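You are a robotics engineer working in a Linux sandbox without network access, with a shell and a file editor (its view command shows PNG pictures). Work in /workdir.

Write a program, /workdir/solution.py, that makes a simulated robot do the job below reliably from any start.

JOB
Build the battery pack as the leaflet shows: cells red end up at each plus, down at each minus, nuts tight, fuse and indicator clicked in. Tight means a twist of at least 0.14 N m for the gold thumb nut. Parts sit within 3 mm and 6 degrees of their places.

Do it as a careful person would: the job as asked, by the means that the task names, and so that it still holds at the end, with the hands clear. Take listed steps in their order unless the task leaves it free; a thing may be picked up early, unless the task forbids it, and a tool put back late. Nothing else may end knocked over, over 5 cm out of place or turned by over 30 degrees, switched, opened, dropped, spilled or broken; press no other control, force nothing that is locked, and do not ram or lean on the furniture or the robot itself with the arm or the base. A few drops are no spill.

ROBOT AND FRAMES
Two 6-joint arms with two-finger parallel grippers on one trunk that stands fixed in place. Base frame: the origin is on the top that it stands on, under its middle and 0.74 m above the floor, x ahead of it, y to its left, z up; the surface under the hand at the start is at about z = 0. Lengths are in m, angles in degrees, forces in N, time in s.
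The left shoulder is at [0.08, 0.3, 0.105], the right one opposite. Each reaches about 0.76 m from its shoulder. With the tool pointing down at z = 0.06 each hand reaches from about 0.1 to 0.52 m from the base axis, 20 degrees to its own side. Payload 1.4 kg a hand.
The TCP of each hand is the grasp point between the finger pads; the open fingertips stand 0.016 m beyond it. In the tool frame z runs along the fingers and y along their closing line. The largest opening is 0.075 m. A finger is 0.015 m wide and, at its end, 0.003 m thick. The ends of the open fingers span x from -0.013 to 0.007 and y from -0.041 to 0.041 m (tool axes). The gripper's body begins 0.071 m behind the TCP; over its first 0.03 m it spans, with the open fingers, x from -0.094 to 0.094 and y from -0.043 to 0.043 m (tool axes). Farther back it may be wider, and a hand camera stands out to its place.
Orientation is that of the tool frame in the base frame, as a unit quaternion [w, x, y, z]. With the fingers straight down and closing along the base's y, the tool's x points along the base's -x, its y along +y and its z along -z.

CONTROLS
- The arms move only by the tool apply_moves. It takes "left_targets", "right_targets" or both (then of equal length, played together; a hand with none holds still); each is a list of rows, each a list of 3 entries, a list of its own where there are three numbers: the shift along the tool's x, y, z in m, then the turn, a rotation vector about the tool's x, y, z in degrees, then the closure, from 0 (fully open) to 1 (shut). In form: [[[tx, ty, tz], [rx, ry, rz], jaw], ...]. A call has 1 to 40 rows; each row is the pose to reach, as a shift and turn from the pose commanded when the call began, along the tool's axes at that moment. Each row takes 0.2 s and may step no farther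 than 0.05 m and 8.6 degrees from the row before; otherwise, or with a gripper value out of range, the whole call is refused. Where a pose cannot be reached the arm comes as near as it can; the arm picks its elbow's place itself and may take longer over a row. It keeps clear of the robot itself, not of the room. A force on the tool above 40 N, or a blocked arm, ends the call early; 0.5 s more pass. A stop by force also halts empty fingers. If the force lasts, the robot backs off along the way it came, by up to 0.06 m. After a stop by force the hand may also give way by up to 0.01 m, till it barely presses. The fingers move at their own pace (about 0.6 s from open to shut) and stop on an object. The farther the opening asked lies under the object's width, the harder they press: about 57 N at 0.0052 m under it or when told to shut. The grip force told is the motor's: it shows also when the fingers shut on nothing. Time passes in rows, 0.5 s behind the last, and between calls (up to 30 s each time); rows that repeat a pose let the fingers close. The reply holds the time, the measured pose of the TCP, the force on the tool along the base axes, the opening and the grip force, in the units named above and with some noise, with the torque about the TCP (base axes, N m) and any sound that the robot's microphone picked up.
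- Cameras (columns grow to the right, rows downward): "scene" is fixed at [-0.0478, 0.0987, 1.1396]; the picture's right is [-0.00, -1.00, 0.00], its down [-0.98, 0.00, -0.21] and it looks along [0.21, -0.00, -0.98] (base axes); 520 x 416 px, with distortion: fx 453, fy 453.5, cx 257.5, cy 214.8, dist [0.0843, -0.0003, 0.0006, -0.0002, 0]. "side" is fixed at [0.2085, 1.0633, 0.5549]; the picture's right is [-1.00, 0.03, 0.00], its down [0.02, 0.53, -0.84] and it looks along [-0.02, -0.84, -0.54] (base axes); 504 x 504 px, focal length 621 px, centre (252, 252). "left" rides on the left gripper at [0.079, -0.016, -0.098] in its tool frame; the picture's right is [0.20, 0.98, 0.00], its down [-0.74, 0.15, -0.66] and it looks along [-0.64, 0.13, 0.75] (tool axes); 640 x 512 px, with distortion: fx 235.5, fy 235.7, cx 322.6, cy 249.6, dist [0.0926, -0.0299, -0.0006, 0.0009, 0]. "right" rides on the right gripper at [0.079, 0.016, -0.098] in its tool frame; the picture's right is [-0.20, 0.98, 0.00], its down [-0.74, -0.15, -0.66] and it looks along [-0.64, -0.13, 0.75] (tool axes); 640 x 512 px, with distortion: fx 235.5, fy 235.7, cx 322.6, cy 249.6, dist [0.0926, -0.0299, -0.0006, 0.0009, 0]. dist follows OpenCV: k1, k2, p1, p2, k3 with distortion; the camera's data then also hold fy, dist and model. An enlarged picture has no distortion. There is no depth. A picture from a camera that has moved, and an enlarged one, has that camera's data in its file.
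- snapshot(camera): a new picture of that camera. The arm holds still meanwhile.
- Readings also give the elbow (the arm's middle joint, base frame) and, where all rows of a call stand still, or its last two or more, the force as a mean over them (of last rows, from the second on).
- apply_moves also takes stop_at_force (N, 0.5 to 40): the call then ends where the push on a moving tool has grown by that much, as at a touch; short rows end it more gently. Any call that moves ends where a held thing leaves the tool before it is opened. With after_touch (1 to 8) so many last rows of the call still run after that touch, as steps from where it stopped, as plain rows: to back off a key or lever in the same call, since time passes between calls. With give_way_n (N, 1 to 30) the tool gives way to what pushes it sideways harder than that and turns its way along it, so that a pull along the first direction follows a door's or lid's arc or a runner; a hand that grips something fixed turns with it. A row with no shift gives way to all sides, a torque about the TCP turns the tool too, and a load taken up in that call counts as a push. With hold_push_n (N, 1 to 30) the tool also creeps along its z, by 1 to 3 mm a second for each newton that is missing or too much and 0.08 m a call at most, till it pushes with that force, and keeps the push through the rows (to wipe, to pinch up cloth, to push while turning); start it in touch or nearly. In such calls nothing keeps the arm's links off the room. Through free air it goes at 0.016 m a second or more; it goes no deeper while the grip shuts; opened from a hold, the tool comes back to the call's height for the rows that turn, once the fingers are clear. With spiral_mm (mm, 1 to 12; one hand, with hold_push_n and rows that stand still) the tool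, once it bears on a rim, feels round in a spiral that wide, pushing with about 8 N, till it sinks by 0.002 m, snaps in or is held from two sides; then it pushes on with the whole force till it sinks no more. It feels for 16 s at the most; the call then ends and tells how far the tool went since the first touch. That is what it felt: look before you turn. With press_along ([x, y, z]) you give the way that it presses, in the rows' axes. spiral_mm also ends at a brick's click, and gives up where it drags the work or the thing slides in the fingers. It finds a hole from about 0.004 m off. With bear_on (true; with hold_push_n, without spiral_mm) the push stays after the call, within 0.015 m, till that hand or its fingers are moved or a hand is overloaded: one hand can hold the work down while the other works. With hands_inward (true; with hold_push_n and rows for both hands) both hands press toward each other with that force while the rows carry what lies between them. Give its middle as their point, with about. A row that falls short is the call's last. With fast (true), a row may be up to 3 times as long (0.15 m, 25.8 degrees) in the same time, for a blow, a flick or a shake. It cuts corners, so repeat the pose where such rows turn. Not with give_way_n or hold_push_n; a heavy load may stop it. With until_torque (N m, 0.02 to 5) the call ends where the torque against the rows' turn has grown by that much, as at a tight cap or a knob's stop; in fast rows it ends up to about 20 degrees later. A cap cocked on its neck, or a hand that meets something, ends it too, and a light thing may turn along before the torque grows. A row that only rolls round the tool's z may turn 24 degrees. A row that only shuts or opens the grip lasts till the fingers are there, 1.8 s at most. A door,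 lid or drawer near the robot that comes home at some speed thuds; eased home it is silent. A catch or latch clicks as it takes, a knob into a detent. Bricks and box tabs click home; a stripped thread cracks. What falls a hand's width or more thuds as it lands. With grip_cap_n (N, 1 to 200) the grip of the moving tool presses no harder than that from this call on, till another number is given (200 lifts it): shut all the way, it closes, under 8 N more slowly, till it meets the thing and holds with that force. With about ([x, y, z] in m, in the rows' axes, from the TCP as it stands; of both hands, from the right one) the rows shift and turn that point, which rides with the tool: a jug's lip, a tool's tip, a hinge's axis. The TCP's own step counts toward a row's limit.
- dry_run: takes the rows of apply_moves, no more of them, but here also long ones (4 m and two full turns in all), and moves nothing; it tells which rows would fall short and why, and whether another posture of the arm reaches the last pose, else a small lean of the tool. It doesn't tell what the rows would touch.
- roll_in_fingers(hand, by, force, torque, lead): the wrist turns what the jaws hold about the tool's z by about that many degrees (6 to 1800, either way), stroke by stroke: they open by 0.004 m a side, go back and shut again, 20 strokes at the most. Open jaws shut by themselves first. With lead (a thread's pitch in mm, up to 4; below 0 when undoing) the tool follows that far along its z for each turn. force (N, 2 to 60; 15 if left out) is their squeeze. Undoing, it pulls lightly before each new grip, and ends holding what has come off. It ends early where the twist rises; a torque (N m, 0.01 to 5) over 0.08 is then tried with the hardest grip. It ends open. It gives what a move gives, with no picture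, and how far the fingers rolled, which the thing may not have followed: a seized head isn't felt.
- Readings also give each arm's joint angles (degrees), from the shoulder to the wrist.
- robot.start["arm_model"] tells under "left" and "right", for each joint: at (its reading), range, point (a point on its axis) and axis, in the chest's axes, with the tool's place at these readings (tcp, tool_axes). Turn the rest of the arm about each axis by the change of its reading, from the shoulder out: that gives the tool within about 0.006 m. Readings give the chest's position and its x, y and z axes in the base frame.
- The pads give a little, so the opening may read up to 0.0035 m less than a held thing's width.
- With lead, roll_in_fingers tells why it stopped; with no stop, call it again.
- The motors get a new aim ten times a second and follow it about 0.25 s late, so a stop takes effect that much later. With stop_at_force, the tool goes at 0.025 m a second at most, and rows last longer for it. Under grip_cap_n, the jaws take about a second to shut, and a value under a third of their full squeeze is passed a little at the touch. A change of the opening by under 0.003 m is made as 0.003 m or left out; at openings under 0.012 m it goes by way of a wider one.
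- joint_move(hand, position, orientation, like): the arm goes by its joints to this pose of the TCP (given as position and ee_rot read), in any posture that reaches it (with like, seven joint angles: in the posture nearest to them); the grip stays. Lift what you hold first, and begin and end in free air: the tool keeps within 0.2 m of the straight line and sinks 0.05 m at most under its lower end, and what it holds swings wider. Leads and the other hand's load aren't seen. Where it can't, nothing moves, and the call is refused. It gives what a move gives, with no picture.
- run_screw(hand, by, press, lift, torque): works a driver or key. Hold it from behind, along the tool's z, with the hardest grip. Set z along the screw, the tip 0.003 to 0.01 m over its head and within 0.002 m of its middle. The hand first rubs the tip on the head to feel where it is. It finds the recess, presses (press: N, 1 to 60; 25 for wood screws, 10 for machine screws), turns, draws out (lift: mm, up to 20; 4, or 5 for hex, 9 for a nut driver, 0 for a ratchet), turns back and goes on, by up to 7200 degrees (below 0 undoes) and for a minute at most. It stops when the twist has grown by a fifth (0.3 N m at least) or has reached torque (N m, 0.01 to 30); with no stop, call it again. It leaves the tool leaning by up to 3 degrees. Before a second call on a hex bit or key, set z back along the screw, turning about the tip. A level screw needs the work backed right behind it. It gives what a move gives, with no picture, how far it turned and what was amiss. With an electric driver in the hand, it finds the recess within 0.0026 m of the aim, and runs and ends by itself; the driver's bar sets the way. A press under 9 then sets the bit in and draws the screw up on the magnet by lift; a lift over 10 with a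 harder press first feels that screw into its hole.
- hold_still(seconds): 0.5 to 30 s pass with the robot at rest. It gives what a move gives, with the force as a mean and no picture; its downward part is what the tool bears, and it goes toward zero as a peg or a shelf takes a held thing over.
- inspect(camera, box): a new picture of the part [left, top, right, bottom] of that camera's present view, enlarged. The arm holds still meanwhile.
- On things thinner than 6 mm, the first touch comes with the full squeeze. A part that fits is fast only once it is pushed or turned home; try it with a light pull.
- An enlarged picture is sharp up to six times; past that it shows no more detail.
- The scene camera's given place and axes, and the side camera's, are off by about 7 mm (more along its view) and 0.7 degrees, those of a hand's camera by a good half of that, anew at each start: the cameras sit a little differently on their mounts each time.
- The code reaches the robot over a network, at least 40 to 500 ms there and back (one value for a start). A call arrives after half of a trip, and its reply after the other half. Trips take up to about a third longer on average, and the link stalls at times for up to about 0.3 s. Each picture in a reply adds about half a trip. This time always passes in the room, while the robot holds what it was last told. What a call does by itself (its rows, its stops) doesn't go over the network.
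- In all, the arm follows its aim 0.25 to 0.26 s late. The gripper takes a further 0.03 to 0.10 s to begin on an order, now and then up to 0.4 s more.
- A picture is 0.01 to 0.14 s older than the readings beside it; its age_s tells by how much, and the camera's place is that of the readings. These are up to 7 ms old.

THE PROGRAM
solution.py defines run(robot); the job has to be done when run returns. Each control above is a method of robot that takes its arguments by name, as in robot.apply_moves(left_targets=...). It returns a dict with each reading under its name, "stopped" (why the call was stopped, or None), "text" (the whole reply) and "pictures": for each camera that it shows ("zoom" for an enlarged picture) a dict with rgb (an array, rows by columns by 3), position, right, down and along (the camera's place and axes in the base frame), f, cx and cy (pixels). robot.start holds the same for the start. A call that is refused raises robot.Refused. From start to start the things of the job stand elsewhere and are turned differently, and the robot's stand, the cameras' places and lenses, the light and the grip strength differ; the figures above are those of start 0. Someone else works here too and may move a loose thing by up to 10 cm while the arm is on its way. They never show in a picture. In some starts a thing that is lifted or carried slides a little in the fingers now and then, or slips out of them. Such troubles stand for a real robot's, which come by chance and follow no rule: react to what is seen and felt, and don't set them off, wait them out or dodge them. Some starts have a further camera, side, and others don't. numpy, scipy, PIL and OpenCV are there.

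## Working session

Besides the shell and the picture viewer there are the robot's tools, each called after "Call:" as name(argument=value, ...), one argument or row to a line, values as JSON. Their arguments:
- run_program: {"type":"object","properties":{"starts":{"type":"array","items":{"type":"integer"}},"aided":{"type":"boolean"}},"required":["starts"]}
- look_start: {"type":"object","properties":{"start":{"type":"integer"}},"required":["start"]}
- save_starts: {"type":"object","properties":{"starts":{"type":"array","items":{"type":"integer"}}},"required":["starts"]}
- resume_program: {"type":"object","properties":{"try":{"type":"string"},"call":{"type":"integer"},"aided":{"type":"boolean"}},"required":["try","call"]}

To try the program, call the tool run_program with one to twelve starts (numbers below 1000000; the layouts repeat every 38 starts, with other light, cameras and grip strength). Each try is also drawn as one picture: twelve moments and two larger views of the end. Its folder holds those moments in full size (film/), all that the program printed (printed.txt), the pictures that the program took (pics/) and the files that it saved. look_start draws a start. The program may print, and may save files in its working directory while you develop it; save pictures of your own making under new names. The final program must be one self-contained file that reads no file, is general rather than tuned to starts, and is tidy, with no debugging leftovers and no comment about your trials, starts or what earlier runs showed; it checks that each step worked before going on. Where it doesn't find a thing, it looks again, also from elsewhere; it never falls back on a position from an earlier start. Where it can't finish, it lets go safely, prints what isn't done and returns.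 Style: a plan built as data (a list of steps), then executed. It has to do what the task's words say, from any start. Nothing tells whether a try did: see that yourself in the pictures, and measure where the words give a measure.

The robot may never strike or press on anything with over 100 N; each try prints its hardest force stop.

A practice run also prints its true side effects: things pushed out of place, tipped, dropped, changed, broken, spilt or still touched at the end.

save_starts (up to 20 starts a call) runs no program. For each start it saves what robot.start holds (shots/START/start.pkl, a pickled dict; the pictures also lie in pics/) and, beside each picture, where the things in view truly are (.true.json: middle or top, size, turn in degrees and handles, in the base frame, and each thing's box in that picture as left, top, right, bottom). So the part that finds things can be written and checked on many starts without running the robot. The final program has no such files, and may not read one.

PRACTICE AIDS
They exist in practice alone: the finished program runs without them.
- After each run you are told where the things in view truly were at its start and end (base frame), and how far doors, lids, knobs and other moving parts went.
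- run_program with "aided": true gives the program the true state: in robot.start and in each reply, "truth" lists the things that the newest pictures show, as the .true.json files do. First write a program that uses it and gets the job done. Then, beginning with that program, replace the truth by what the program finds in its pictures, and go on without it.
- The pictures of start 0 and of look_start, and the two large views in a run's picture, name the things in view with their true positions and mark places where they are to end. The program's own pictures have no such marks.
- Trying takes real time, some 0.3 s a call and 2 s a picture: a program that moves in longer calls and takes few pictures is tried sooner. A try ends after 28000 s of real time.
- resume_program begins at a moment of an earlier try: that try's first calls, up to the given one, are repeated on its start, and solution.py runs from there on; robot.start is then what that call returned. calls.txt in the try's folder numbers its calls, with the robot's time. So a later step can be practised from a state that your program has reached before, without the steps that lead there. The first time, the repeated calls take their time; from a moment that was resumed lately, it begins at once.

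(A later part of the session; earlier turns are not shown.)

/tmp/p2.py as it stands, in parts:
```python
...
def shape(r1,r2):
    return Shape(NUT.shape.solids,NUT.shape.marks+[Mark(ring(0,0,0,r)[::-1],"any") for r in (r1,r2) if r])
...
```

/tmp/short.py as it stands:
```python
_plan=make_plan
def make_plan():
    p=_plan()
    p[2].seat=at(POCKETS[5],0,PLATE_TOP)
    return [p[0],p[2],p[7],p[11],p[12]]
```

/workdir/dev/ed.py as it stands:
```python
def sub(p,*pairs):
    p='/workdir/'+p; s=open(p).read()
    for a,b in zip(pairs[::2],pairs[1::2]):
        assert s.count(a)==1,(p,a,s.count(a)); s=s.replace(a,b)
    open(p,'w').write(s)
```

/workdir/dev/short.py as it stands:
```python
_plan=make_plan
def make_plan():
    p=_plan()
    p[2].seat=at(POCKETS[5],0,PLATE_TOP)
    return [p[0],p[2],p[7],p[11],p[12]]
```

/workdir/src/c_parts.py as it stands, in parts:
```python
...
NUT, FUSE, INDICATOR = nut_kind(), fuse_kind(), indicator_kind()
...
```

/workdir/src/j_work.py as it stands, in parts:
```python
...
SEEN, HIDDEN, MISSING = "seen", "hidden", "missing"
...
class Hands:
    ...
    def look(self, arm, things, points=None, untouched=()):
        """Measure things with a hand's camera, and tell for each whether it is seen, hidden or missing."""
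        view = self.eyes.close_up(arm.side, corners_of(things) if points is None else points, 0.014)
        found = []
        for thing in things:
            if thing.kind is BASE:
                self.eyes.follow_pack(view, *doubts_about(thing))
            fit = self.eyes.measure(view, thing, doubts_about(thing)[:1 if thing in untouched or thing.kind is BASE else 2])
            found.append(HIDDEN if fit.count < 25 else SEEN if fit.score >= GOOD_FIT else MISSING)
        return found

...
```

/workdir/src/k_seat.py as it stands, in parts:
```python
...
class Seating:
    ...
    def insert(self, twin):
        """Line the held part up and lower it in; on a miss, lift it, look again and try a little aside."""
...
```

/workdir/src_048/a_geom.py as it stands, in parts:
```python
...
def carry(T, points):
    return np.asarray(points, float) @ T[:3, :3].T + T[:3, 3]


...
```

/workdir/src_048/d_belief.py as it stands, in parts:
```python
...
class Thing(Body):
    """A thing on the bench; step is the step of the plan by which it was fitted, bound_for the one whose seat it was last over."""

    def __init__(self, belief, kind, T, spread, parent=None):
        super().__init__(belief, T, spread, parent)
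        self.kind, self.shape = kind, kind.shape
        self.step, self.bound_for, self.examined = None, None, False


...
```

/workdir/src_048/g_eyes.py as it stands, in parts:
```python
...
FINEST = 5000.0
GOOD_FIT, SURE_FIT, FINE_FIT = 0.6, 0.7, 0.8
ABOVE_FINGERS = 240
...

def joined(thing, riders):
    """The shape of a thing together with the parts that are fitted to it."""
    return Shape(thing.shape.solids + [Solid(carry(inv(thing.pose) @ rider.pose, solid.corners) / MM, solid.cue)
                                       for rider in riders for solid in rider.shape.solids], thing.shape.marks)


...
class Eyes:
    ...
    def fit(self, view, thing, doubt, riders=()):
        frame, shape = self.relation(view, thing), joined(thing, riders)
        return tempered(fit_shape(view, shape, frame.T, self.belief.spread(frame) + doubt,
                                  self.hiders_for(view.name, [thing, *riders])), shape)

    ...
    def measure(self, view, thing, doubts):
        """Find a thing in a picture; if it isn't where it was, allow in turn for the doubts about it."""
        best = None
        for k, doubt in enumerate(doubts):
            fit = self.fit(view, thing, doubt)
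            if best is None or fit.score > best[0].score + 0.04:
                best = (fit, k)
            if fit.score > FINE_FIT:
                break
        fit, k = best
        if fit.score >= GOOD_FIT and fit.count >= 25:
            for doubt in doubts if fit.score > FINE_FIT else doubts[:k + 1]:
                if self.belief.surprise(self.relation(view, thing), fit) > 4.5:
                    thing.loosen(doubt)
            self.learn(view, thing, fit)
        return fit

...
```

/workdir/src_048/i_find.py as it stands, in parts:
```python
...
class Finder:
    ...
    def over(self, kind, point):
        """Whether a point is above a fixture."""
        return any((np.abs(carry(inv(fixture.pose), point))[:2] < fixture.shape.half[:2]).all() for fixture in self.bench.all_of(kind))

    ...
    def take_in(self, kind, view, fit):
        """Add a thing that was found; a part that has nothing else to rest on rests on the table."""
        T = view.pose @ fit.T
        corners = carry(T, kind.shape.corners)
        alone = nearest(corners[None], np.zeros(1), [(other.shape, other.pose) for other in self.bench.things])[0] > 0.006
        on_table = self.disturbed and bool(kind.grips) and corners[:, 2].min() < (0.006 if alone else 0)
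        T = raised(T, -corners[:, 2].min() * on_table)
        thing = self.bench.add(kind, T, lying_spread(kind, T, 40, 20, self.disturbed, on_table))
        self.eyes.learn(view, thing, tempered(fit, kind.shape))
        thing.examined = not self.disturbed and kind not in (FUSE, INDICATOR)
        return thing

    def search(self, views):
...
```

```bash
cd /workdir; cat src/k_seat.py
```

```text
from j_work import *

# ------------------------------------------- seating, pressing and screwing

PITCH = 0.001
RISING_TWIST, TIGHT_TWIST = 0.11, 0.2
TURNED_ALONG = 2
PRESSES = (6, 10, 13, 16, 19, 22, 25, 28)
RUNNING_GRIP, STEADYING_PUSH = 15, 10
NEARLY_DOWN, DOWN_AT_MOST = 0.0015, 0.0024


def clicked(reply):
    return any(word in str(reply.get("heard")) for word in ("snap", "click"))


class Seating:
    """One part on its way into its seat."""

    def __init__(self, hands, step, thing, arm):
        self.hands, self.bench, self.step, self.thing, self.arm = hands, hands.bench, step, thing, arm
        self.on = self.bench.all_of(step.on)[0]
        self.seat = step.seat
        self.seer, self.clicked = arm, False
        corners = thing.shape.corners
        self.bottom = corners[(corners @ step.seat[2, :3]).argsort()[:24]]

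    def tool(self, height):
        return raised(self.on.pose @ self.seat, height) @ inv(self.thing.T)

    def height(self):
        return (inv(self.on.pose) @ self.thing.pose)[2, 3] - self.seat[2, 3]

    def astray(self, wander=np.zeros(3)):
        """How far the part's foot is to the side of its way in."""
        miss = carry(self.thing.pose, self.bottom) - carry(self.on.pose @ self.seat, self.bottom) - wander
        return np.linalg.norm(miss[:, :2], axis=1).max()

    def doubt(self):
        """How unsure it is where the part's foot is, seen from above."""
        frame = self.on.frame().inverse() @ self.thing.frame()
        A = frame.T[:2, :3] @ adjoint(pose(-self.bottom.mean(0)))[:3]
        return math.sqrt(np.linalg.eigvalsh(A @ self.bench.belief.spread(frame) @ A.T)[-1])

    def look(self, arm, wide=False, untouched=False):
        """Measure the part and the pack in one picture."""
        pack = [thing for thing in self.bench.pack() if thing is not self.thing]
        points = corners_of([self.thing])
        points = corners_of(pack + [self.thing]) if wide else box_round(np.vstack([points, points - self.height() * Z]), 0.025)
        part, *found = self.hands.look(arm, [self.thing] + pack, points, [self.thing] * untouched)
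        large = [state for thing, state in zip(pack, found) if thing.shape.radius > LARGE]
        if wide and large[0] == MISSING and SEEN not in large:
            self.bench.lose(pack[0])
            raise Trouble("the base is not where it was")
        return part

    def look_from_aside(self):
        """Find the other hand's camera a place from which it sees the part."""
        other, places = self.bench.other(self.arm), [self.arm.camera.pose[:3, 3]]
        while self.seer is self.arm and len(places) < 3 and self.hands.visit(other, [self.thing, self.on], places):
            places.append(other.camera.pose[:3, 3])
            self.look(other, wide=True, untouched=True)
            if self.look(other, untouched=True) == SEEN or len(places) == 3:
                self.seer = other

    def line_up(self, twin):
        """Bring the part over its seat, and measure both."""
        arm, clear = self.arm, self.step.clear
        self.seat = self.step.seat @ twin
        self.hands.park(self.bench.other(arm))
        self.hands.go(arm, self.tool(clear))
        self.thing.bound_for = self.step
        self.hands.check_held(arm)
        self.look(arm, wide=True)
        if self.thing.shape.radius > LARGE:
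            arm.glide(self.tool(clear + 0.004) @ pose((0, 0.035 * np.sign(arm.camera.T[1, 3]), 0)), 0.01)
            self.look(arm, wide=True)
        if arm.chain.room(arm.readings_for(np.array([self.tool(clear), self.tool(0)]))).min() < 0.3:
            raise Moved(f"the {self.thing.kind.name} has shifted in the fingers")
        arm.glide(self.tool(clear), 0.006)
        arm.settle(self.tool(clear), carry(self.thing.T, self.bottom), within=0.001, tries=3)

    def enter(self, wander):
        """Creep down to the seat's mouth and on, steering sideways; True if the part goes in."""
        arm, mouth = self.arm, self.step.mouth
        aim = self.height()
        for _ in range(16):
            above = self.height() - mouth
            if above < -0.002 or aim < mouth - 0.008:
                break
            aim -= 0.0006 if 0.0005 < above < 0.004 and self.astray(wander) > self.step.play else 0.003
            arm.steer(shifted(self.tool(self.height()), wander), shifted(self.tool(aim), wander))
            self.note("creep", self.height(), self.astray())
        return self.height() < mouth - 0.0015

    def lower(self):
        """Let the part down as far as it goes freely."""
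        step = self.step
        for beyond in (0.004, 0.009):
            if self.height() > step.let_go + 0.001:
                self.arm.glide(self.tool(step.let_go - beyond), 0.003)
                self.note("down", self.height(), self.astray())

    def lean_on(self, force):
        self.arm.bear_down(self.tool(self.height() - 0.001), self.thing.T[:3, 3], force)
        self.clicked = clicked(self.arm.reply)

    def goes_in(self, wander):
        """Try the seat once. A push fit that has found the mouth is pressed, since only that shows whether it goes in."""
        step = self.step
        if self.enter(wander):
            self.lower()
        elif step.firm:
            self.lean_on(5)
        self.look(self.seer)
        self.note("seen", self.height(), self.astray())
        if step.firm and not self.clicked and self.height() < step.mouth - 0.0002:
            height = self.height()
            self.press(lambda sunk: self.tool(height - sunk), self.thing.T[:3, 3])
            if not self.clicked and self.look(self.seer) == MISSING:
                raise Trouble(f"the {self.thing.kind.name} has turned in the fingers")
            self.note("firm", self.height(), self.astray())
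        return self.clicked or self.height() < step.let_go + step.spare

    def insert(self, twin):
        """Line the held part up and lower it in; on a miss, lift it, look again and try a little aside."""
        arm, step = self.arm, self.step
        self.line_up(twin)
        over, wander = min(step.mouth + 0.008, step.clear), np.zeros(3)
        try:
            for attempt in range(8):
                arm.glide(self.tool(over), 0.005)
                arm.settle(self.tool(over), carry(self.thing.T, self.bottom), within=0.0008, tries=2)
                self.hands.check_grip(arm)
                self.look(arm)
                self.note("doubt", self.height(), self.doubt())
                if attempt >= 2 or self.doubt() > step.play / 2:
                    self.look_from_aside()
                if self.goes_in(wander):
                    return
                wander = np.r_[self.bench.rng.normal(0, 0.0002 * attempt, 2), 0]
            raise Trouble(f"the {self.thing.kind.name} does not go in")
        except Trouble:
            if arm.held:
                self.bench.misgivings.append((arm, arm.grip_now()))
                arm.glide(raised(arm.pose, step.clear - self.height()), 0.005)
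            raise

    def press(self, tool, point):
        """Press harder and harder till the click is heard; tool(sunk) is the tool's pose for the part so far down."""
        arm, start, extra = self.arm, self.arm.pose[2, 3], 0.0
        arm.trim = np.zeros(6)
        for force in PRESSES:
            sunk = start - arm.pose[2, 3]
            try:
                arm.bear_down(tool(sunk + 0.001), point, force + extra)
            except Trouble:
                return
            finally:
                self.clicked = clicked(arm.reply)
            extra = float(np.clip(extra + 0.6 * (force - arm.force[2]), -4, 4))
            self.note("press", start - arm.pose[2, 3], force / 1000)
            if self.clicked or start - arm.pose[2, 3] > 0.009:
                break
        arm.bear_down(tool(start - arm.pose[2, 3]), point, 0)

    def press_on_top(self):
        """Press the part home with the shut fingertips."""
        bench, thing = self.bench, self.thing
        options = []
        for arm, yaw, tilt in itertools.product(bench.arms, range(0, 360, 45), (0, 15, -15, 30, -30, 45, -45)):
            tip = np.array([1.0 if tilt == 0 else 6.5 if tilt < 0 else -4.5, 0, 16.4]) * MM
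            tool = thing.pose @ pose((0, 0, thing.shape.corners[:, 2].max()), rot(Z, yaw) @ rot(Y, tilt) @ DOWN) @ pose(-tip)
            q = arm.readings_for(np.array([raised(tool, -0.005), raised(tool, 0.02)]))
            if arm.chain.room(q).min() > JOINT_ROOM:
                pressing = q[:1] + arm.lean(q[0], tip, 24)
                cost = strain(arm.chain.room(q).min()) + crowding(bench.room(arm, q, 0, bench.obstacles([thing])).min())
                cost += 8 * (min(arm.chain.room(pressing)[0], bench.self_room(arm, pressing, hand_skin(arm.side, 0)[0])[0]) < 0)
                options.append((cost + abs(tilt) / 15, arm, inv(thing.pose) @ tool, tip))
        cost, arm, touch, tip = min(options, key=lambda option: option[0], default=(np.inf,) * 4)
        if np.isinf(cost):
            raise Trouble(f"no hand can press on the {thing.kind.name}")
        self.arm = self.seer = arm
        self.hands.park(bench.other(arm))
        self.hands.go(arm, raised(thing.pose @ touch, 0.02), 0.03)
        self.look(arm)
        arm.set_jaws(0)
        tool = thing.pose @ touch
        arm.glide(raised(tool, 0.005), 0.004)
        arm.settle(raised(tool, 0.005), [tip], within=0.0008, tries=3)
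        arm.glide(raised(tool, -0.002), 0.002)
        height = arm.pose[2, 3] - tool[2, 3]
        self.press(lambda sunk: raised(tool, height - sunk), tip)
        arm.glide(raised(arm.pose, 0.025), 0.006)
        arm.set_jaws(0.04)
        self.expect(0 if self.clicked else self.height())

    def expect(self, height):
        aside = 0.15 if self.thing.kind is NUT else 0.4
        spread = spread_of((aside, aside, 0.5 if self.clicked else 1.0), (0.4, 0.4, 0.01 if self.thing.kind.round else 0.3))
        self.thing.reset(raised(self.seat, height), spread, self.on)
        self.thing.step = self.step

    def leave(self, height=0.0):
        """Let the part go and rise clear of it."""
        self.hands.release(self.arm, self.on)
        self.expect(height)
        self.arm.glide(raised(self.arm.pose, 0.028), 0.006)

    def confirm(self):
        """Make sure that the part is to be seen at its seat."""
        found = self.look(self.seer)
        for arm in (self.arm, self.bench.other(self.arm)):
            if found != SEEN and self.hands.visit(arm, [self.thing]):
                found = self.look(arm)
        if found == MISSING:
            self.bench.lose(self.thing)
            raise Trouble(f"the {self.thing.kind.name} is not in its seat")
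        self.note("home", self.height(), self.astray())


class Screwing:
    """Turns a nut on its stud, stroke by stroke."""

    def __init__(self, hands, nut):
        self.hands, self.bench, self.nut = hands, hands.bench, nut
        self.arm = self.grasp = self.first = self.last = None
        self.twists, self.tight, self.push = [], False, 0

    def height(self):
        return self.nut.T[2, 3] - self.nut.step.seat[2, 3]

    def sweep(self, arm, grasp):
        """The angles between which an arm can turn the nut with a grasp, the greater first."""
        angles = np.arange(-360, 360, 6.0)
        q = arm.readings_for(raised(self.nut.pose @ spin(Z, angles) @ grasp, np.array([0, 0.025])[:, None, None]))
        free = (arm.chain.room(q).min(0) > 3) & np.r_[True, np.abs(np.diff(q[0], axis=0)).max(1) < 30]
        if free.any():
            free[free] = self.bench.room(arm, q[0][free], 36, self.bench.obstacles([self.nut])) > 0.0005
        labels, count = ndimage.label(free)
        runs = [angles[labels == k + 1] for k in range(count)]
        return [(run[-1], run[0]) for run in runs]

    def turn(self, start, end, rise, step=16, push=0, **options):
        """Swing the tool round the stud, so far above the grasp; gives the angle reached, less if the fingers slip off."""
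        angles = np.linspace(start, end, math.ceil(abs(end - start) / step) + 1)[1:]
        try:
            self.arm.follow([self.arm.aim_for(self.tool(a, rise), push) for a in angles], **options)
        except Slipped:
            return min(np.linspace(start, end, 60)[:-1], key=lambda a: gap(self.tool(a, rise), self.arm.pose)[1])
        return end

    def tool(self, turned_to, rise):
        return raised(self.nut.pose @ spin(Z, turned_to) @ self.grasp, rise)

    def catch_thread(self, arm, grasp):
        """With the grip that set the nut on, turn it back a little and then on."""
        self.arm, self.grasp = arm, grasp
        for first, last in self.sweep(arm, grasp):
            if last <= 0 <= first:
                arm.trim = np.zeros(6)
                if self.turn(0, first, -0.004, fast=True) == first:
                    self.turn(first, last, -0.004, fast=True)

    def come_to(self):
        """Choose the hand and the grasp with the longest stroke, and set the open fingers round the nut."""
        options = [((first - last) * (1 - 0.12 * grip.cost), arm, grip.T, first, last) for arm in self.bench.arms
                   for grip in NUT.grips if grip.T[2, 2] < -0.6 for first, last in self.sweep(arm, grip.T)]
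        merit, self.arm, self.grasp, self.first, self.last = max(options, key=lambda option: option[0], default=(0,) * 5)
        if merit < 20:
            raise Trouble("no hand can turn the nut")
        self.hands.park(self.bench.other(self.arm))
        self.hands.go(self.arm, self.tool(self.first, 0.025), 0.036)
        found = self.look(0.04)
        if SEEN not in found[1:]:
            self.bench.lose(self.nut.parent)
            raise Trouble("the pack is not where it was")
        self.arm.glide(self.tool(self.first, 0.016), 0.005)
        if self.look(0.01)[-1] == found[-1] == MISSING:
            self.bench.lose(self.nut)
            raise Trouble("the nut is not on its stud")
        self.arm.glide(self.tool(self.first, 0.002), 0.005)

    def look(self, margin):
        things = [self.nut.parent] + self.bench.all_of(BRIDGE) + [self.nut]
        return self.hands.look(self.arm, things, box_round(corners_of([self.nut]), margin))

    def look_at_pack(self):
        """Look while allowing that the pack has turned along."""
        A = adjoint(self.nut.T)
        self.nut.parent.loosen(A @ spread_of((1, 1, 0.01), (0.01, 0.01, 1.5)) @ A.T)
        self.hands.look(self.arm, [self.nut.parent] + self.bench.all_of(BRIDGE), box_round(corners_of([self.nut]), 0.02))

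    def wrench(self, end):
        """Turn on by steps, shorter as the twist rises, till the nut is tight; gives the angle reached.

        A pack that turns along is pushed down from then on, and proves the nut tight only if it turns even so."""
        arm, twists, start = self.arm, self.twists, self.nut.parent.pose
        at = to = self.first
        dragged = False
        while at == to > end and not (self.tight or dragged):
            to = max(at - (4 if max(twists[-3:], default=RISING_TWIST) >= RISING_TWIST else 12), end)
            at = self.turn(at, to, 0.002 if self.push else -0.003, 8, self.push)
            twists.append(arm.torque @ arm.pose[:3, 2] / arm.pose[2, 2])
            self.look_at_pack()
            dragged = gap(start, self.nut.parent.pose)[1] > TURNED_ALONG
            self.tight = (len(twists) >= 9 and min(twists[-5::2]) > TIGHT_TWIST
                          or dragged and self.push > 0 and max(twists[-3:]) > TIGHT_TWIST)
        if self.push:
            arm.glide(self.tool(at, 0))
        if dragged:
            self.push = STEADYING_PUSH
        return at

    def stroke(self, most, tighten):
        """Grip, turn by so many degrees at most, let go and swing back, looking from both ends."""
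        arm, end = self.arm, max(self.last, self.first - most)
        arm.settle(self.tool(self.first, 0.002 if self.push else 0), within=0.001, tries=2)
        arm.set_jaws(0, grip_cap_n=200 if tighten else RUNNING_GRIP)
        if abs(arm.width - NUT.grips[0].width) > 0.004:
            raise Trouble(f"the fingers shut to {in_mm(arm.width)} mm on the nut")
        arm.trim = np.zeros(6)
        at = self.wrench(end) if tighten else self.turn(self.first, end, -0.003, fast=True)
        arm.set_jaws(0.036)
        self.nut.T = raised(self.nut.T, -PITCH * (self.first - at) / 360)
        self.nut.loosen(spread_of((0.02, 0.02, 0.15), (0.05, 0.05, 0.01)))
        self.look(0.02 if tighten else 0.008)
        self.turn(at, self.first, 0.002, 22, fast=True)
        self.look(0.02 if tighten else 0.008)
        self.note(self.first - at, self.twists)

    def run_down(self):
        """Turn the nut lightly till it is nearly down, or sinks no more."""
        self.come_to()
        heights, span = [self.height()], math.ceil(600 / (self.first - self.last))
        while heights[-1] > NEARLY_DOWN + 0.0002 and not (len(heights) > span and heights[-1 - span] - heights[-1] < 0.0003):
            self.stroke((heights[-1] - NEARLY_DOWN) / PITCH * 360, tighten=False)
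            heights.append(self.height())
        self.rise()
        if heights[-1] > DOWN_AT_MOST:
            raise Trouble("the nut does not run down")

    def tighten(self):
        """Give the nut up to two thirds of a turn with the full grip; True if it has come tight and is down."""
        self.come_to()
        self.twists, self.tight = [], False
        for done in np.arange(0, 200, self.first - self.last):
            if not self.tight:
                self.stroke(240 - done, tighten=True)
        self.rise()
        return self.tight and self.height() < DOWN_AT_MOST

    def rise(self):
        self.arm.glide(raised(self.arm.pose, 0.025), 0.006)

    def note(self, *_):
        pass


Seating.note = Screwing.note
```

```bash
cd /workdir; grep -n -B1 -A16 "def add" src/f_bench.py; grep -v -E "find|creep" runs/051_start30/log.txt | grep -B8 -A8 "base is not" | cut -c1-220
```

```text
84-
85:    def add(self, kind, T, spread):
86-        """A thing is found: a new one, or one that was lost."""
87-        for thing in reversed(self.lost):
88-            if thing.kind is kind:
89-                thing.reset(T, spread)
90-                self.things += [thing] + self.lost.pop(thing)
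91-                return thing
92-        self.things.append(Thing(self.belief, kind, T, spread))
93-        return self.things[-1]
94-
95-    def lose(self, thing):
96-        """Forget where a thing is; what is fitted to the base goes with it."""
97-        for arm in self.arms:
98-            if arm.held is thing:
99-                arm.held = None
100-        thing.step, thing.examined = None, False
101-        self.lost[thing] = self.pack()[1:] if thing.kind is BASE else []
c251 t430   plan fuse [354.44   4.12 133.42] Lf+10@20 0.6 0s
c256 t440     look l fus 0.94/36 d0.2 a0.2
c257 t440     look l fus 0.97/23 d0.0 a0.0; bas 0.98/275 d0.5 a0.1; bri 0.91/137 d0.3 a0.1; cel 0.00/0 d0.0 a0.0
c264 t448     look l fus 0.98/25 d0.0 a0.1; bas 0.99/190 d0.2 a0.1; bri 0.91/151 d0.1 a0.1; cel 0.00/0 d0.0 a0.0
c264 t448     doubt 9.9 0.51 F [1.1 1.4 1.2]
c268 t457       pack 0.34/994 off 10.3
c268 t457       pack 0.50/1042 off 23.3
c268 t457     look r fus 0.24/43 d0.0 a0.0; bas 0.33/590 d0.0 a0.0; bri 0.52/190 d0.0 a0.0; cel 0.55/66 d0.0 a0.0; cel 0.61/83 d19.7 a2.1
c269 t460 >>> fuse clicked in: the base is not where it was
c286 t474   found ['base'] missing []
c286 t474   plan fuse [138.36 450.94 183.07] Lf+10@20 0.6 0s
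c289 t486     look l fus 0.94/36 d0.1 a0.1
c290 t486     look l fus 0.95/23 d0.0 a0.0; bas 0.97/278 d0.3 a0.1; bri 0.91/138 d0.3 a0.2; cel 0.00/0 d0.0 a0.0
c298 t495     look l fus 0.93/25 d0.1 a0.1; bas 0.99/183 d0.2 a0.1; bri 0.93/157 d0.1 a0.1; cel 0.00/0 d0.0 a0.0
c298 t495     doubt 13.8 0.48 F [ 1.   1.  -0.2]
c301 t502     look r fus 0.71/46 d3.9 a0.6; bas 0.92/586 d6.2 a0.7; bri 0.92/220 d0.5 a0.1; cel 0.95/38 d0.1 a0.0
c302 t502     look r fus 0.68/65 d1.1 a0.2; bas 0.92/363 d0.5 a0.1; bri 0.97/248 d0.3 a0.3; cel 0.00/0 d0.0 a0.0
```

```bash
cd /workdir; python3 - <<'E'
import sys; sys.path.insert(0,'dev')
from ed import sub
sub('src/d_belief.py','''    """A thing on the bench; step is the step of the plan by which it was fitted, bound_for the one whose seat it was last over."""
''','''    """A thing on the bench; step is the step of the plan by which it was fitted, bound_for the one whose seat it was last over.

    One that was missed in a picture and then found in that same place is faint: it stands out little from what is round it."""
''','''        self.step, self.bound_for, self.examined = None, None, False
''','''        self.step = self.bound_for = self.missed_at = None
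        self.examined = self.faint = False

    @property
    def middle(self):
        return carry(self.pose, self.shape.middle)
''')
sub('src/g_eyes.py','GOOD_FIT, SURE_FIT, FINE_FIT = 0.6, 0.7, 0.8','FAINT_FIT, GOOD_FIT, SURE_FIT, FINE_FIT = 0.42, 0.6, 0.7, 0.8',
'''def joined(thing, riders):''','''def shows(fit, thing):
    return fit.count >= 25 and fit.score >= (FAINT_FIT if thing.faint else GOOD_FIT)


def joined(thing, riders):''',
'if fit.score >= GOOD_FIT and fit.count >= 25:','if shows(fit, thing):')
sub('src/j_work.py','''            found.append(HIDDEN if fit.count < 25 else SEEN if fit.score >= GOOD_FIT else MISSING)
''','''            found.append(HIDDEN if fit.count < 25 else SEEN if shows(fit, thing) else MISSING)
            thing.missed_at = thing.middle if found[-1] == MISSING and thing.parent is None else None
''')
sub('src/i_find.py','''        thing.examined = not self.disturbed and kind not in (FUSE, INDICATOR)
''','''        thing.examined = not self.disturbed and kind not in (FUSE, INDICATOR)
        thing.faint |= thing.missed_at is not None and np.linalg.norm(thing.middle - thing.missed_at) < 0.005
''')
E
grep -n "\.middle" src/*.py | grep -v "shape.middle\|self.middle" | head; python3 dev/build.py dev dev/short.py
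```

```text
src/i_find.py:192:        thing.faint |= thing.missed_at is not None and np.linalg.norm(thing.middle - thing.missed_at) < 0.005
src/j_work.py:44:            thing.missed_at = thing.middle if found[-1] == MISSING and thing.parent is None else None
3023 lines
```

Call:
run_program(
  starts=[25,31,47,23,21,3],
)

```text
start 25: the program ran to its end; ended at 460 s after 360 calls; force stops 0; side effects: none; picture: runs/052_start25/film.png
truly, at the start (base frame, m): pack base middle [0.293, 0.027, 0.046], turned -97.0 degrees; lithium cell middle [0.319, -0.143, 0.037], turned -104.0 degrees; lithium cell middle [0.307, -0.193, 0.037], turned -104.0 degrees; lithium cell middle [0.295, -0.244, 0.037], turned -104.0 degrees; lithium cell middle [0.372, -0.155, 0.037], turned -104.0 degrees; lithium cell middle [0.359, -0.206, 0.037], turned -104.0 degrees; lithium cell middle [0.347, -0.256, 0.037], turned -104.0 degrees; spacer frame middle [0.349, 0.3, 0.02], turned -105.0 degrees; contact bridge middle [0.417, 0.282, 0.021], turned -105.0 degrees; gold thumb nut middle [0.125, 0.044, 0.007], turned -71.0 degrees; gold thumb nut middle [0.123, -0.105, 0.007], turned 152.0 degrees; plug-in fuse middle [0.136, 0.301, 0.005], turned -74.0 degrees; charge indicator middle [0.191, 0.163, 0.008], turned -157.0 degrees; frame rest middle [0.383, 0.291, 0.008], turned -105.0 degrees; cell block middle [0.333, -0.199, 0.008], turned -104.0 degrees; fuse holder middle [0.255, 0.275, 0.005], turned -90.0 degrees
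truly, at the end (base frame, m): pack base middle [0.293, 0.027, 0.046], turned -97.0 degrees; lithium cell middle [0.3, 0.084, 0.041], turned -55.0 degrees; lithium cell middle [0.307, -0.193, 0.037], turned -104.0 degrees; lithium cell middle [0.295, -0.244, 0.037], turned -104.0 degrees; lithium cell middle [0.286, -0.03, 0.041], turned -66.0 degrees; lithium cell middle [0.359, -0.206, 0.037], turned -104.0 degrees; lithium cell middle [0.347, -0.256, 0.037], turned -104.0 degrees; spacer frame middle [0.349, 0.3, 0.02], turned -105.0 degrees; contact bridge middle [0.293, 0.027, 0.078], turned -97.0 degrees; gold thumb nut middle [0.125, 0.044, 0.007], turned -71.0 degrees; gold thumb nut middle [0.123, -0.105, 0.007], turned 152.0 degrees; plug-in fuse middle [0.298, 0.063, 0.088], turned -97.0 degrees; charge indicator middle [0.29, -0.003, 0.087], turned -98.0 degrees; keypad board middle [0.29, -0.585, 0.027], turned -90.0 degrees; fuse holder middle [0.255, 0.275, 0.005], turned -90.0 degrees; plate rest middle [0.33, -0.585, 0.009], turned -90.0 degrees
cell red end up at plus 1: the right arm was stopped: stopped in row 1 (right hand): the held thing left the tool; the commanded pose is now the measured one
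fuse clicked in: the fuse was moved to where it can be gripped
fuse clicked in: the right arm was stopped: stopped in row 5 (right hand): the held thing left the tool; the commanded pose is now the measured one
END calls 360 t 460.1 real 535

start 31: the program ran to its end; ended at 818 s after 373 calls; force stops 0; side effects: none; picture: runs/052_start31/film.png
truly, at the start (base frame, m): pack base middle [0.181, 0.008, 0.046], turned -50.0 degrees; lithium cell middle [0.278, -0.162, 0.037], turned -110.0 degrees; lithium cell middle [0.26, -0.211, 0.037], turned -110.0 degrees; lithium cell middle [0.242, -0.26, 0.037], turned -110.0 degrees; lithium cell middle [0.328, -0.181, 0.037], turned -110.0 degrees; lithium cell middle [0.31, -0.23, 0.037], turned -110.0 degrees; lithium cell middle [0.299, -0.353, 0.033], turned -72.0 degrees; spacer frame middle [0.226, 0.261, 0.02], turned -89.0 degrees; contact bridge middle [0.296, 0.262, 0.021], turned -89.0 degrees; gold thumb nut middle [0.171, -0.154, 0.007], turned -72.0 degrees; gold thumb nut middle [0.094, -0.175, 0.007], turned -120.0 degrees; plug-in fuse middle [0.14, 0.357, 0.005], turned -51.0 degrees; charge indicator middle [0.114, 0.157, 0.008], turned -173.0 degrees; cell block middle [0.285, -0.221, 0.008], turned -110.0 degrees; frame rest middle [0.261, 0.261, 0.008], turned -89.0 degrees; leaflet middle [0.5, 0.064, 0.133], turned -90.0 degrees
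truly, at the end (base frame, m): pack base middle [0.181, 0.008, 0.046], turned -50.0 degrees; lithium cell middle [0.144, 0.053, 0.041], turned -11.0 degrees; lithium cell middle [0.26, -0.211, 0.037], turned -110.0 degrees; lithium cell middle [0.242, -0.26, 0.037], turned -110.0 degrees; lithium cell middle [0.328, -0.181, 0.037], turned -110.0 degrees; lithium cell middle [0.31, -0.23, 0.037], turned -110.0 degrees; lithium cell middle [0.218, -0.036, 0.041], turned 42.0 degrees; spacer frame middle [0.226, 0.261, 0.02], turned -89.0 degrees; contact bridge middle [0.181, 0.008, 0.078], turned -50.0 degrees; gold thumb nut middle [0.171, -0.154, 0.007], turned -72.0 degrees; gold thumb nut middle [0.094, -0.175, 0.007], turned -120.0 degrees; plug-in fuse middle [0.158, 0.036, 0.088], turned -50.0 degrees; charge indicator middle [0.192, 0.171, 0.01], turned -176.0 degrees; keypad board middle [0.19, -0.635, 0.027], turned -90.0 degrees; frame rest middle [0.261, 0.261, 0.008], turned -89.0 degrees; fuse holder middle [0.155, 0.225, 0.005], turned -90.0 degrees
fuse clicked in: the fuse is not where it was
fuse clicked in: the robot itself is in the left arm's way
fuse clicked in: the fuse was moved to where it can be gripped
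indicator clicked in: the left arm was stopped: stopped in row 7 (left hand): the held thing left the tool; the commanded pose is now the measured one
indicator clicked in: no way was found to bring the indicator to its seat
indicator clicked in: no way was found to bring the indicator to its seat
indicator clicked in: no way was found to bring the indicator to its seat
indicator clicked in: no way was found to bring the indicator to its seat
indicator clicked in: no way was found to bring the indicator to its seat
indicator clicked in: no way was found to bring the indicator to its seat
indicator clicked in: no way was found to bring the indicator to its seat
indicator clicked in: no way was found to bring the indicator to its seat
indicator clicked in: no way was found to bring the indicator to its seat
indicator clicked in: no way was found to bring the indicator to its seat
indicator clicked in: no way was found to bring the indicator to its seat
gave up: no way was found to bring the indicator to its seat
not done: indicator clicked in
END calls 373 t 818.2 real 1543

start 47: the program ran to its end; ended at 624 s after 426 calls; force stops 0; side effects: none; picture: runs/052_start47/film.png
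truly, at the start (base frame, m): pack base middle [0.307, 0.094, 0.046], turned 136.0 degrees; lithium cell middle [0.281, -0.108, 0.037], turned -83.0 degrees; lithium cell middle [0.287, -0.16, 0.037], turned -83.0 degrees; lithium cell middle [0.293, -0.212, 0.037], turned -83.0 degrees; lithium cell middle [0.334, -0.102, 0.037], turned -83.0 degrees; lithium cell middle [0.341, -0.154, 0.037], turned -83.0 degrees; lithium cell middle [0.347, -0.205, 0.037], turned -83.0 degrees; spacer frame middle [0.305, 0.302, 0.02], turned -94.0 degrees; contact bridge middle [0.375, 0.297, 0.021], turned -94.0 degrees; gold thumb nut middle [0.089, -0.016, 0.007], turned -58.0 degrees; gold thumb nut middle [0.049, -0.131, 0.007], turned -80.0 degrees; plug-in fuse middle [0.071, 0.43, 0.005], turned 46.0 degrees; charge indicator middle [0.166, 0.225, 0.008], turned -73.0 degrees; frame rest middle [0.34, 0.3, 0.008], turned -94.0 degrees; cell block middle [0.314, -0.157, 0.008], turned -83.0 degrees; fuse holder middle [0.205, 0.325, 0.005], turned -90.0 degrees
truly, at the end (base frame, m): pack base middle [0.307, 0.094, 0.046], turned 136.0 degrees; lithium cell middle [0.266, 0.134, 0.041], turned -67.0 degrees; lithium cell middle [0.287, -0.16, 0.037], turned -83.0 degrees; lithium cell middle [0.293, -0.212, 0.037], turned -83.0 degrees; lithium cell middle [0.349, 0.054, 0.041], turned -67.0 degrees; lithium cell middle [0.341, -0.154, 0.037], turned -83.0 degrees; lithium cell middle [0.347, -0.205, 0.037], turned -83.0 degrees; spacer frame middle [0.305, 0.302, 0.02], turned -94.0 degrees; contact bridge middle [0.307, 0.093, 0.078], turned 136.0 degrees; gold thumb nut middle [0.089, -0.016, 0.007], turned -58.0 degrees; gold thumb nut middle [0.049, -0.131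, 0.007], turned -80.0 degrees; plug-in fuse middle [0.333, 0.068, 0.088], turned 136.0 degrees; charge indicator middle [0.166, 0.225, 0.008], turned -73.0 degrees; keypad board middle [0.24, -0.535, 0.027], turned -90.0 degrees; fuse holder middle [0.205, 0.325, 0.005], turned -90.0 degrees; plate rest middle [0.28, -0.535, 0.009], turned -90.0 degrees
fuse clicked in: the fuse was moved to where it can be gripped
indicator clicked in: no way was found to bring the indicator to its seat
indicator clicked in: no way was found to bring the indicator to its seat
indicator clicked in: no way was found to bring the indicator to its seat
indicator clicked in: no way was found to bring the indicator to its seat
indicator clicked in: no way was found to bring the indicator to its seat
indicator clicked in: no way was found to bring the indicator to its seat
indicator clicked in: no way was found to bring the indicator to its seat
indicator clicked in: no way was found to bring the indicator to its seat
indicator clicked in: no way was found to bring the indicator to its seat
indicator clicked in: no way was found to bring the indicator to its seat
indicator clicked in: no way was found to bring the indicator to its seat
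indicator clicked in: no way was found to bring the indicator to its seat
gave up: no way was found to bring the indicator to its seat
not done: indicator clicked in
END calls 426 t 623.5 real 923

start 23: the program ran to its end; ended at 758 s after 285 calls; force stops 0; side effects: none; picture: runs/052_start23/film.png
truly, at the start (base frame, m): pack base middle [0.355, -0.024, 0.046], turned -109.0 degrees; lithium cell middle [0.361, -0.271, 0.037], turned -76.0 degrees; lithium cell middle [0.373, -0.321, 0.037], turned -76.0 degrees; lithium cell middle [0.385, -0.372, 0.037], turned -76.0 degrees; lithium cell middle [0.413, -0.258, 0.037], turned -76.0 degrees; lithium cell middle [0.425, -0.309, 0.037], turned -76.0 degrees; lithium cell middle [0.437, -0.359, 0.037], turned -76.0 degrees; spacer frame middle [0.362, 0.232, 0.02], turned -76.0 degrees; contact bridge middle [0.429, 0.249, 0.021], turned -76.0 degrees; gold thumb nut middle [0.201, -0.222, 0.007], turned 104.0 degrees; gold thumb nut middle [0.223, -0.304, 0.007], turned -74.0 degrees; plug-in fuse middle [0.101, 0.172, 0.005], turned 175.0 degrees; charge indicator middle [0.251, -0.072, 0.008], turned -92.0 degrees; cell block middle [0.399, -0.315, 0.008], turned -76.0 degrees; frame rest middle [0.395, 0.241, 0.008], turned -76.0 degrees; fuse holder middle [0.255, 0.175, 0.005], turned -90.0 degrees
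truly, at the end (base frame, m): pack base middle [0.355, -0.024, 0.046], turned -109.0 degrees; lithium cell middle [0.336, -0.079, 0.041], turned -21.0 degrees; lithium cell middle [0.373, -0.321, 0.037], turned -76.0 degrees; lithium cell middle [0.385, -0.372, 0.037], turned -76.0 degrees; lithium cell middle [0.373, 0.031, 0.041], turned -21.0 degrees; lithium cell middle [0.425, -0.309, 0.037], turned -76.0 degrees; lithium cell middle [0.437, -0.359, 0.037], turned -76.0 degrees; spacer frame middle [0.362, 0.232, 0.02], turned -76.0 degrees; contact bridge middle [0.355, -0.025, 0.078], turned -109.0 degrees; gold thumb nut middle [0.201, -0.222, 0.007], turned 104.0 degrees; gold thumb nut middle [0.223, -0.304, 0.007], turned -74.0 degrees; plug-in fuse middle [0.366, 0.009, 0.088], turned 71.0 degrees; charge indicator middle [0.251, -0.072, 0.008], turned -92.0 degrees; fuse holder middle [0.255, 0.175, 0.005], turned -90.0 degrees; signal generator middle [0.325, 0.675, 0.048], turned -90.0 degrees; keypad board middle [0.29, -0.685, 0.027], turned -90.0 degrees
fuse clicked in: the fuse was moved to where it can be gripped
indicator clicked in: no way was found to bring the indicator to its seat
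indicator clicked in: no way was found to bring the indicator to its seat
indicator clicked in: no way was found to bring the indicator to its seat
indicator clicked in: no way was found to bring the indicator to its seat
indicator clicked in: no way was found to bring the indicator to its seat
indicator clicked in: no way was found to bring the indicator to its seat
indicator clicked in: no way was found to bring the indicator to its seat
indicator clicked in: no way was found to bring the indicator to its seat
indicator clicked in: no way was found to bring the indicator to its seat
indicator clicked in: no way was found to bring the indicator to its seat
indicator clicked in: no way was found to bring the indicator to its seat
indicator clicked in: no way was found to bring the indicator to its seat
gave up: no way was found to bring the indicator to its seat
not done: indicator clicked in
END calls 285 t 758.0 real 1291

start 21: the program ran to its end; ended at 631 s after 411 calls; force stops 0; side effects: none; picture: runs/052_start21/film.png
truly, at the start (base frame, m): pack base middle [0.27, 0.081, 0.046], turned 102.0 degrees; lithium cell middle [0.361, -0.103, 0.037], turned -125.0 degrees; lithium cell middle [0.331, -0.145, 0.037], turned -125.0 degrees; lithium cell middle [0.302, -0.188, 0.037], turned -125.0 degrees; lithium cell middle [0.405, -0.134, 0.037], turned -125.0 degrees; lithium cell middle [0.376, -0.176, 0.037], turned -125.0 degrees; lithium cell middle [0.346, -0.219, 0.037], turned -125.0 degrees; spacer frame middle [0.367, 0.175, 0.02], turned -89.0 degrees; contact bridge middle [0.437, 0.176, 0.021], turned -89.0 degrees; gold thumb nut middle [0.117, -0.049, 0.007], turned 140.0 degrees; gold thumb nut middle [0.122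, -0.177, 0.007], turned 178.0 degrees; plug-in fuse middle [0.158, 0.32, 0.005], turned -180.0 degrees; charge indicator middle [0.103, 0.136, 0.008], turned -52.0 degrees; frame rest middle [0.402, 0.175, 0.008], turned -89.0 degrees; fuse holder middle [0.255, 0.275, 0.005], turned -90.0 degrees; cell block middle [0.353, -0.161, 0.008], turned -125.0 degrees
truly, at the end (base frame, m): pack base middle [0.27, 0.081, 0.046], turned 102.0 degrees; lithium cell middle [0.282, 0.025, 0.041], turned -81.0 degrees; lithium cell middle [0.331, -0.145, 0.037], turned -125.0 degrees; lithium cell middle [0.302, -0.188, 0.037], turned -125.0 degrees; lithium cell middle [0.259, 0.138, 0.041], turned -67.0 degrees; lithium cell middle [0.376, -0.176, 0.037], turned -125.0 degrees; lithium cell middle [0.346, -0.219, 0.037], turned -125.0 degrees; spacer frame middle [0.367, 0.175, 0.02], turned -89.0 degrees; contact bridge middle [0.271, 0.082, 0.078], turned 102.0 degrees; gold thumb nut middle [0.117, -0.049, 0.007], turned 140.0 degrees; gold thumb nut middle [0.122, -0.177, 0.007], turned 178.0 degrees; plug-in fuse middle [0.278, 0.046, 0.088], turned -78.0 degrees; charge indicator middle [0.265, 0.111, 0.087], turned 102.0 degrees; fuse holder middle [0.255, 0.275, 0.005], turned -90.0 degrees; keypad board middle [0.29, -0.585, 0.027], turned -90.0 degrees; plate rest middle [0.33, -0.585, 0.009], turned -90.0 degrees
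fuse clicked in: the fuse was moved to where it can be gripped
fuse clicked in: the right arm was stopped: row 3 (row 3: the arm would meet the other arm; short by 0.005 m and 1.0 degrees)
END calls 411 t 630.5 real 767

start 3: the program ran to its end; ended at 603 s after 223 calls; force stops 0; side effects: none; picture: runs/052_start3/film.png
truly, at the start (base frame, m): pack base middle [0.301, 0.452, 0.046], turned -28.0 degrees; lithium cell middle [0.316, 0.317, 0.037], turned -79.0 degrees; lithium cell middle [0.327, 0.266, 0.037], turned -79.0 degrees; lithium cell middle [0.337, 0.215, 0.037], turned -79.0 degrees; lithium cell middle [0.369, 0.327, 0.037], turned -79.0 degrees; lithium cell middle [0.379, 0.276, 0.037], turned -79.0 degrees; lithium cell middle [0.39, 0.225, 0.037], turned -79.0 degrees; spacer frame middle [0.316, 0.742, 0.02], turned -84.0 degrees; contact bridge middle [0.386, 0.75, 0.021], turned -84.0 degrees; gold thumb nut middle [0.224, 0.33, 0.007], turned -104.0 degrees; gold thumb nut middle [0.226, 0.126, 0.007], turned 67.0 degrees; plug-in fuse middle [0.138, 0.683, 0.005], turned 108.0 degrees; charge indicator middle [0.1, 0.603, 0.008], turned -108.0 degrees; cell block middle [0.353, 0.271, 0.008], turned -79.0 degrees; switch plate middle [0.37, -0.185, 0.021], turned -90.0 degrees; plate rest middle [0.33, -0.185, 0.009], turned -90.0 degrees
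truly, at the end (base frame, m): pack base middle [0.301, 0.452, 0.046], turned -28.0 degrees; lithium cell middle [0.25, 0.48, 0.041], turned -62.0 degrees; lithium cell middle [0.326, 0.266, 0.037], turned -79.0 degrees; lithium cell middle [0.337, 0.215, 0.037], turned -79.0 degrees; lithium cell middle [0.351, 0.425, 0.041], turned 44.0 degrees; lithium cell middle [0.379, 0.276, 0.037], turned -79.0 degrees; lithium cell middle [0.39, 0.225, 0.037], turned -79.0 degrees; spacer frame middle [0.316, 0.742, 0.02], turned -84.0 degrees; contact bridge middle [0.385, 0.751, 0.021], turned -78.0 degrees; gold thumb nut middle [0.224, 0.33, 0.007], turned -104.0 degrees; gold thumb nut middle [0.226, 0.126, 0.007], turned 67.0 degrees; plug-in fuse middle [0.138, 0.683, 0.005], turned 108.0 degrees; charge indicator middle [0.1, 0.603, 0.008], turned -108.0 degrees; keypad case middle [0.33, -0.43, 0.011], turned -90.0 degrees; fuse holder middle [0.255, 0.675, 0.005], turned -90.0 degrees; cell block middle [0.353, 0.271, 0.008], turned -79.0 degrees
cell red end up at plus 3: the left arm was stopped: stopped in row 6 (left hand): the held thing left the tool; the commanded pose is now the measured one
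bridge on the cells: the left arm was stopped: stopped in row 6 (left hand): the held thing left the tool; the commanded pose is now the measured one
bridge on the cells: no way was found to bring the bridge to its seat
bridge on the cells: no way was found to bring the bridge to its seat
bridge on the cells: no way was found to bring the bridge to its seat
bridge on the cells: no way was found to bring the bridge to its seat
bridge on the cells: no way was found to bring the bridge to its seat
bridge on the cells: no way was found to bring the bridge to its seat
bridge on the cells: no way was found to bring the bridge to its seat
bridge on the cells: no way was found to bring the bridge to its seat
bridge on the cells: no way was found to bring the bridge to its seat
bridge on the cells: no way was found to bring the bridge to its seat
bridge on the cells: no way was found to bring the bridge to its seat
gave up: no way was found to bring the bridge to its seat
not done: bridge on the cells; fuse clicked in; indicator clicked in
END calls 223 t 602.9 real 1279
```

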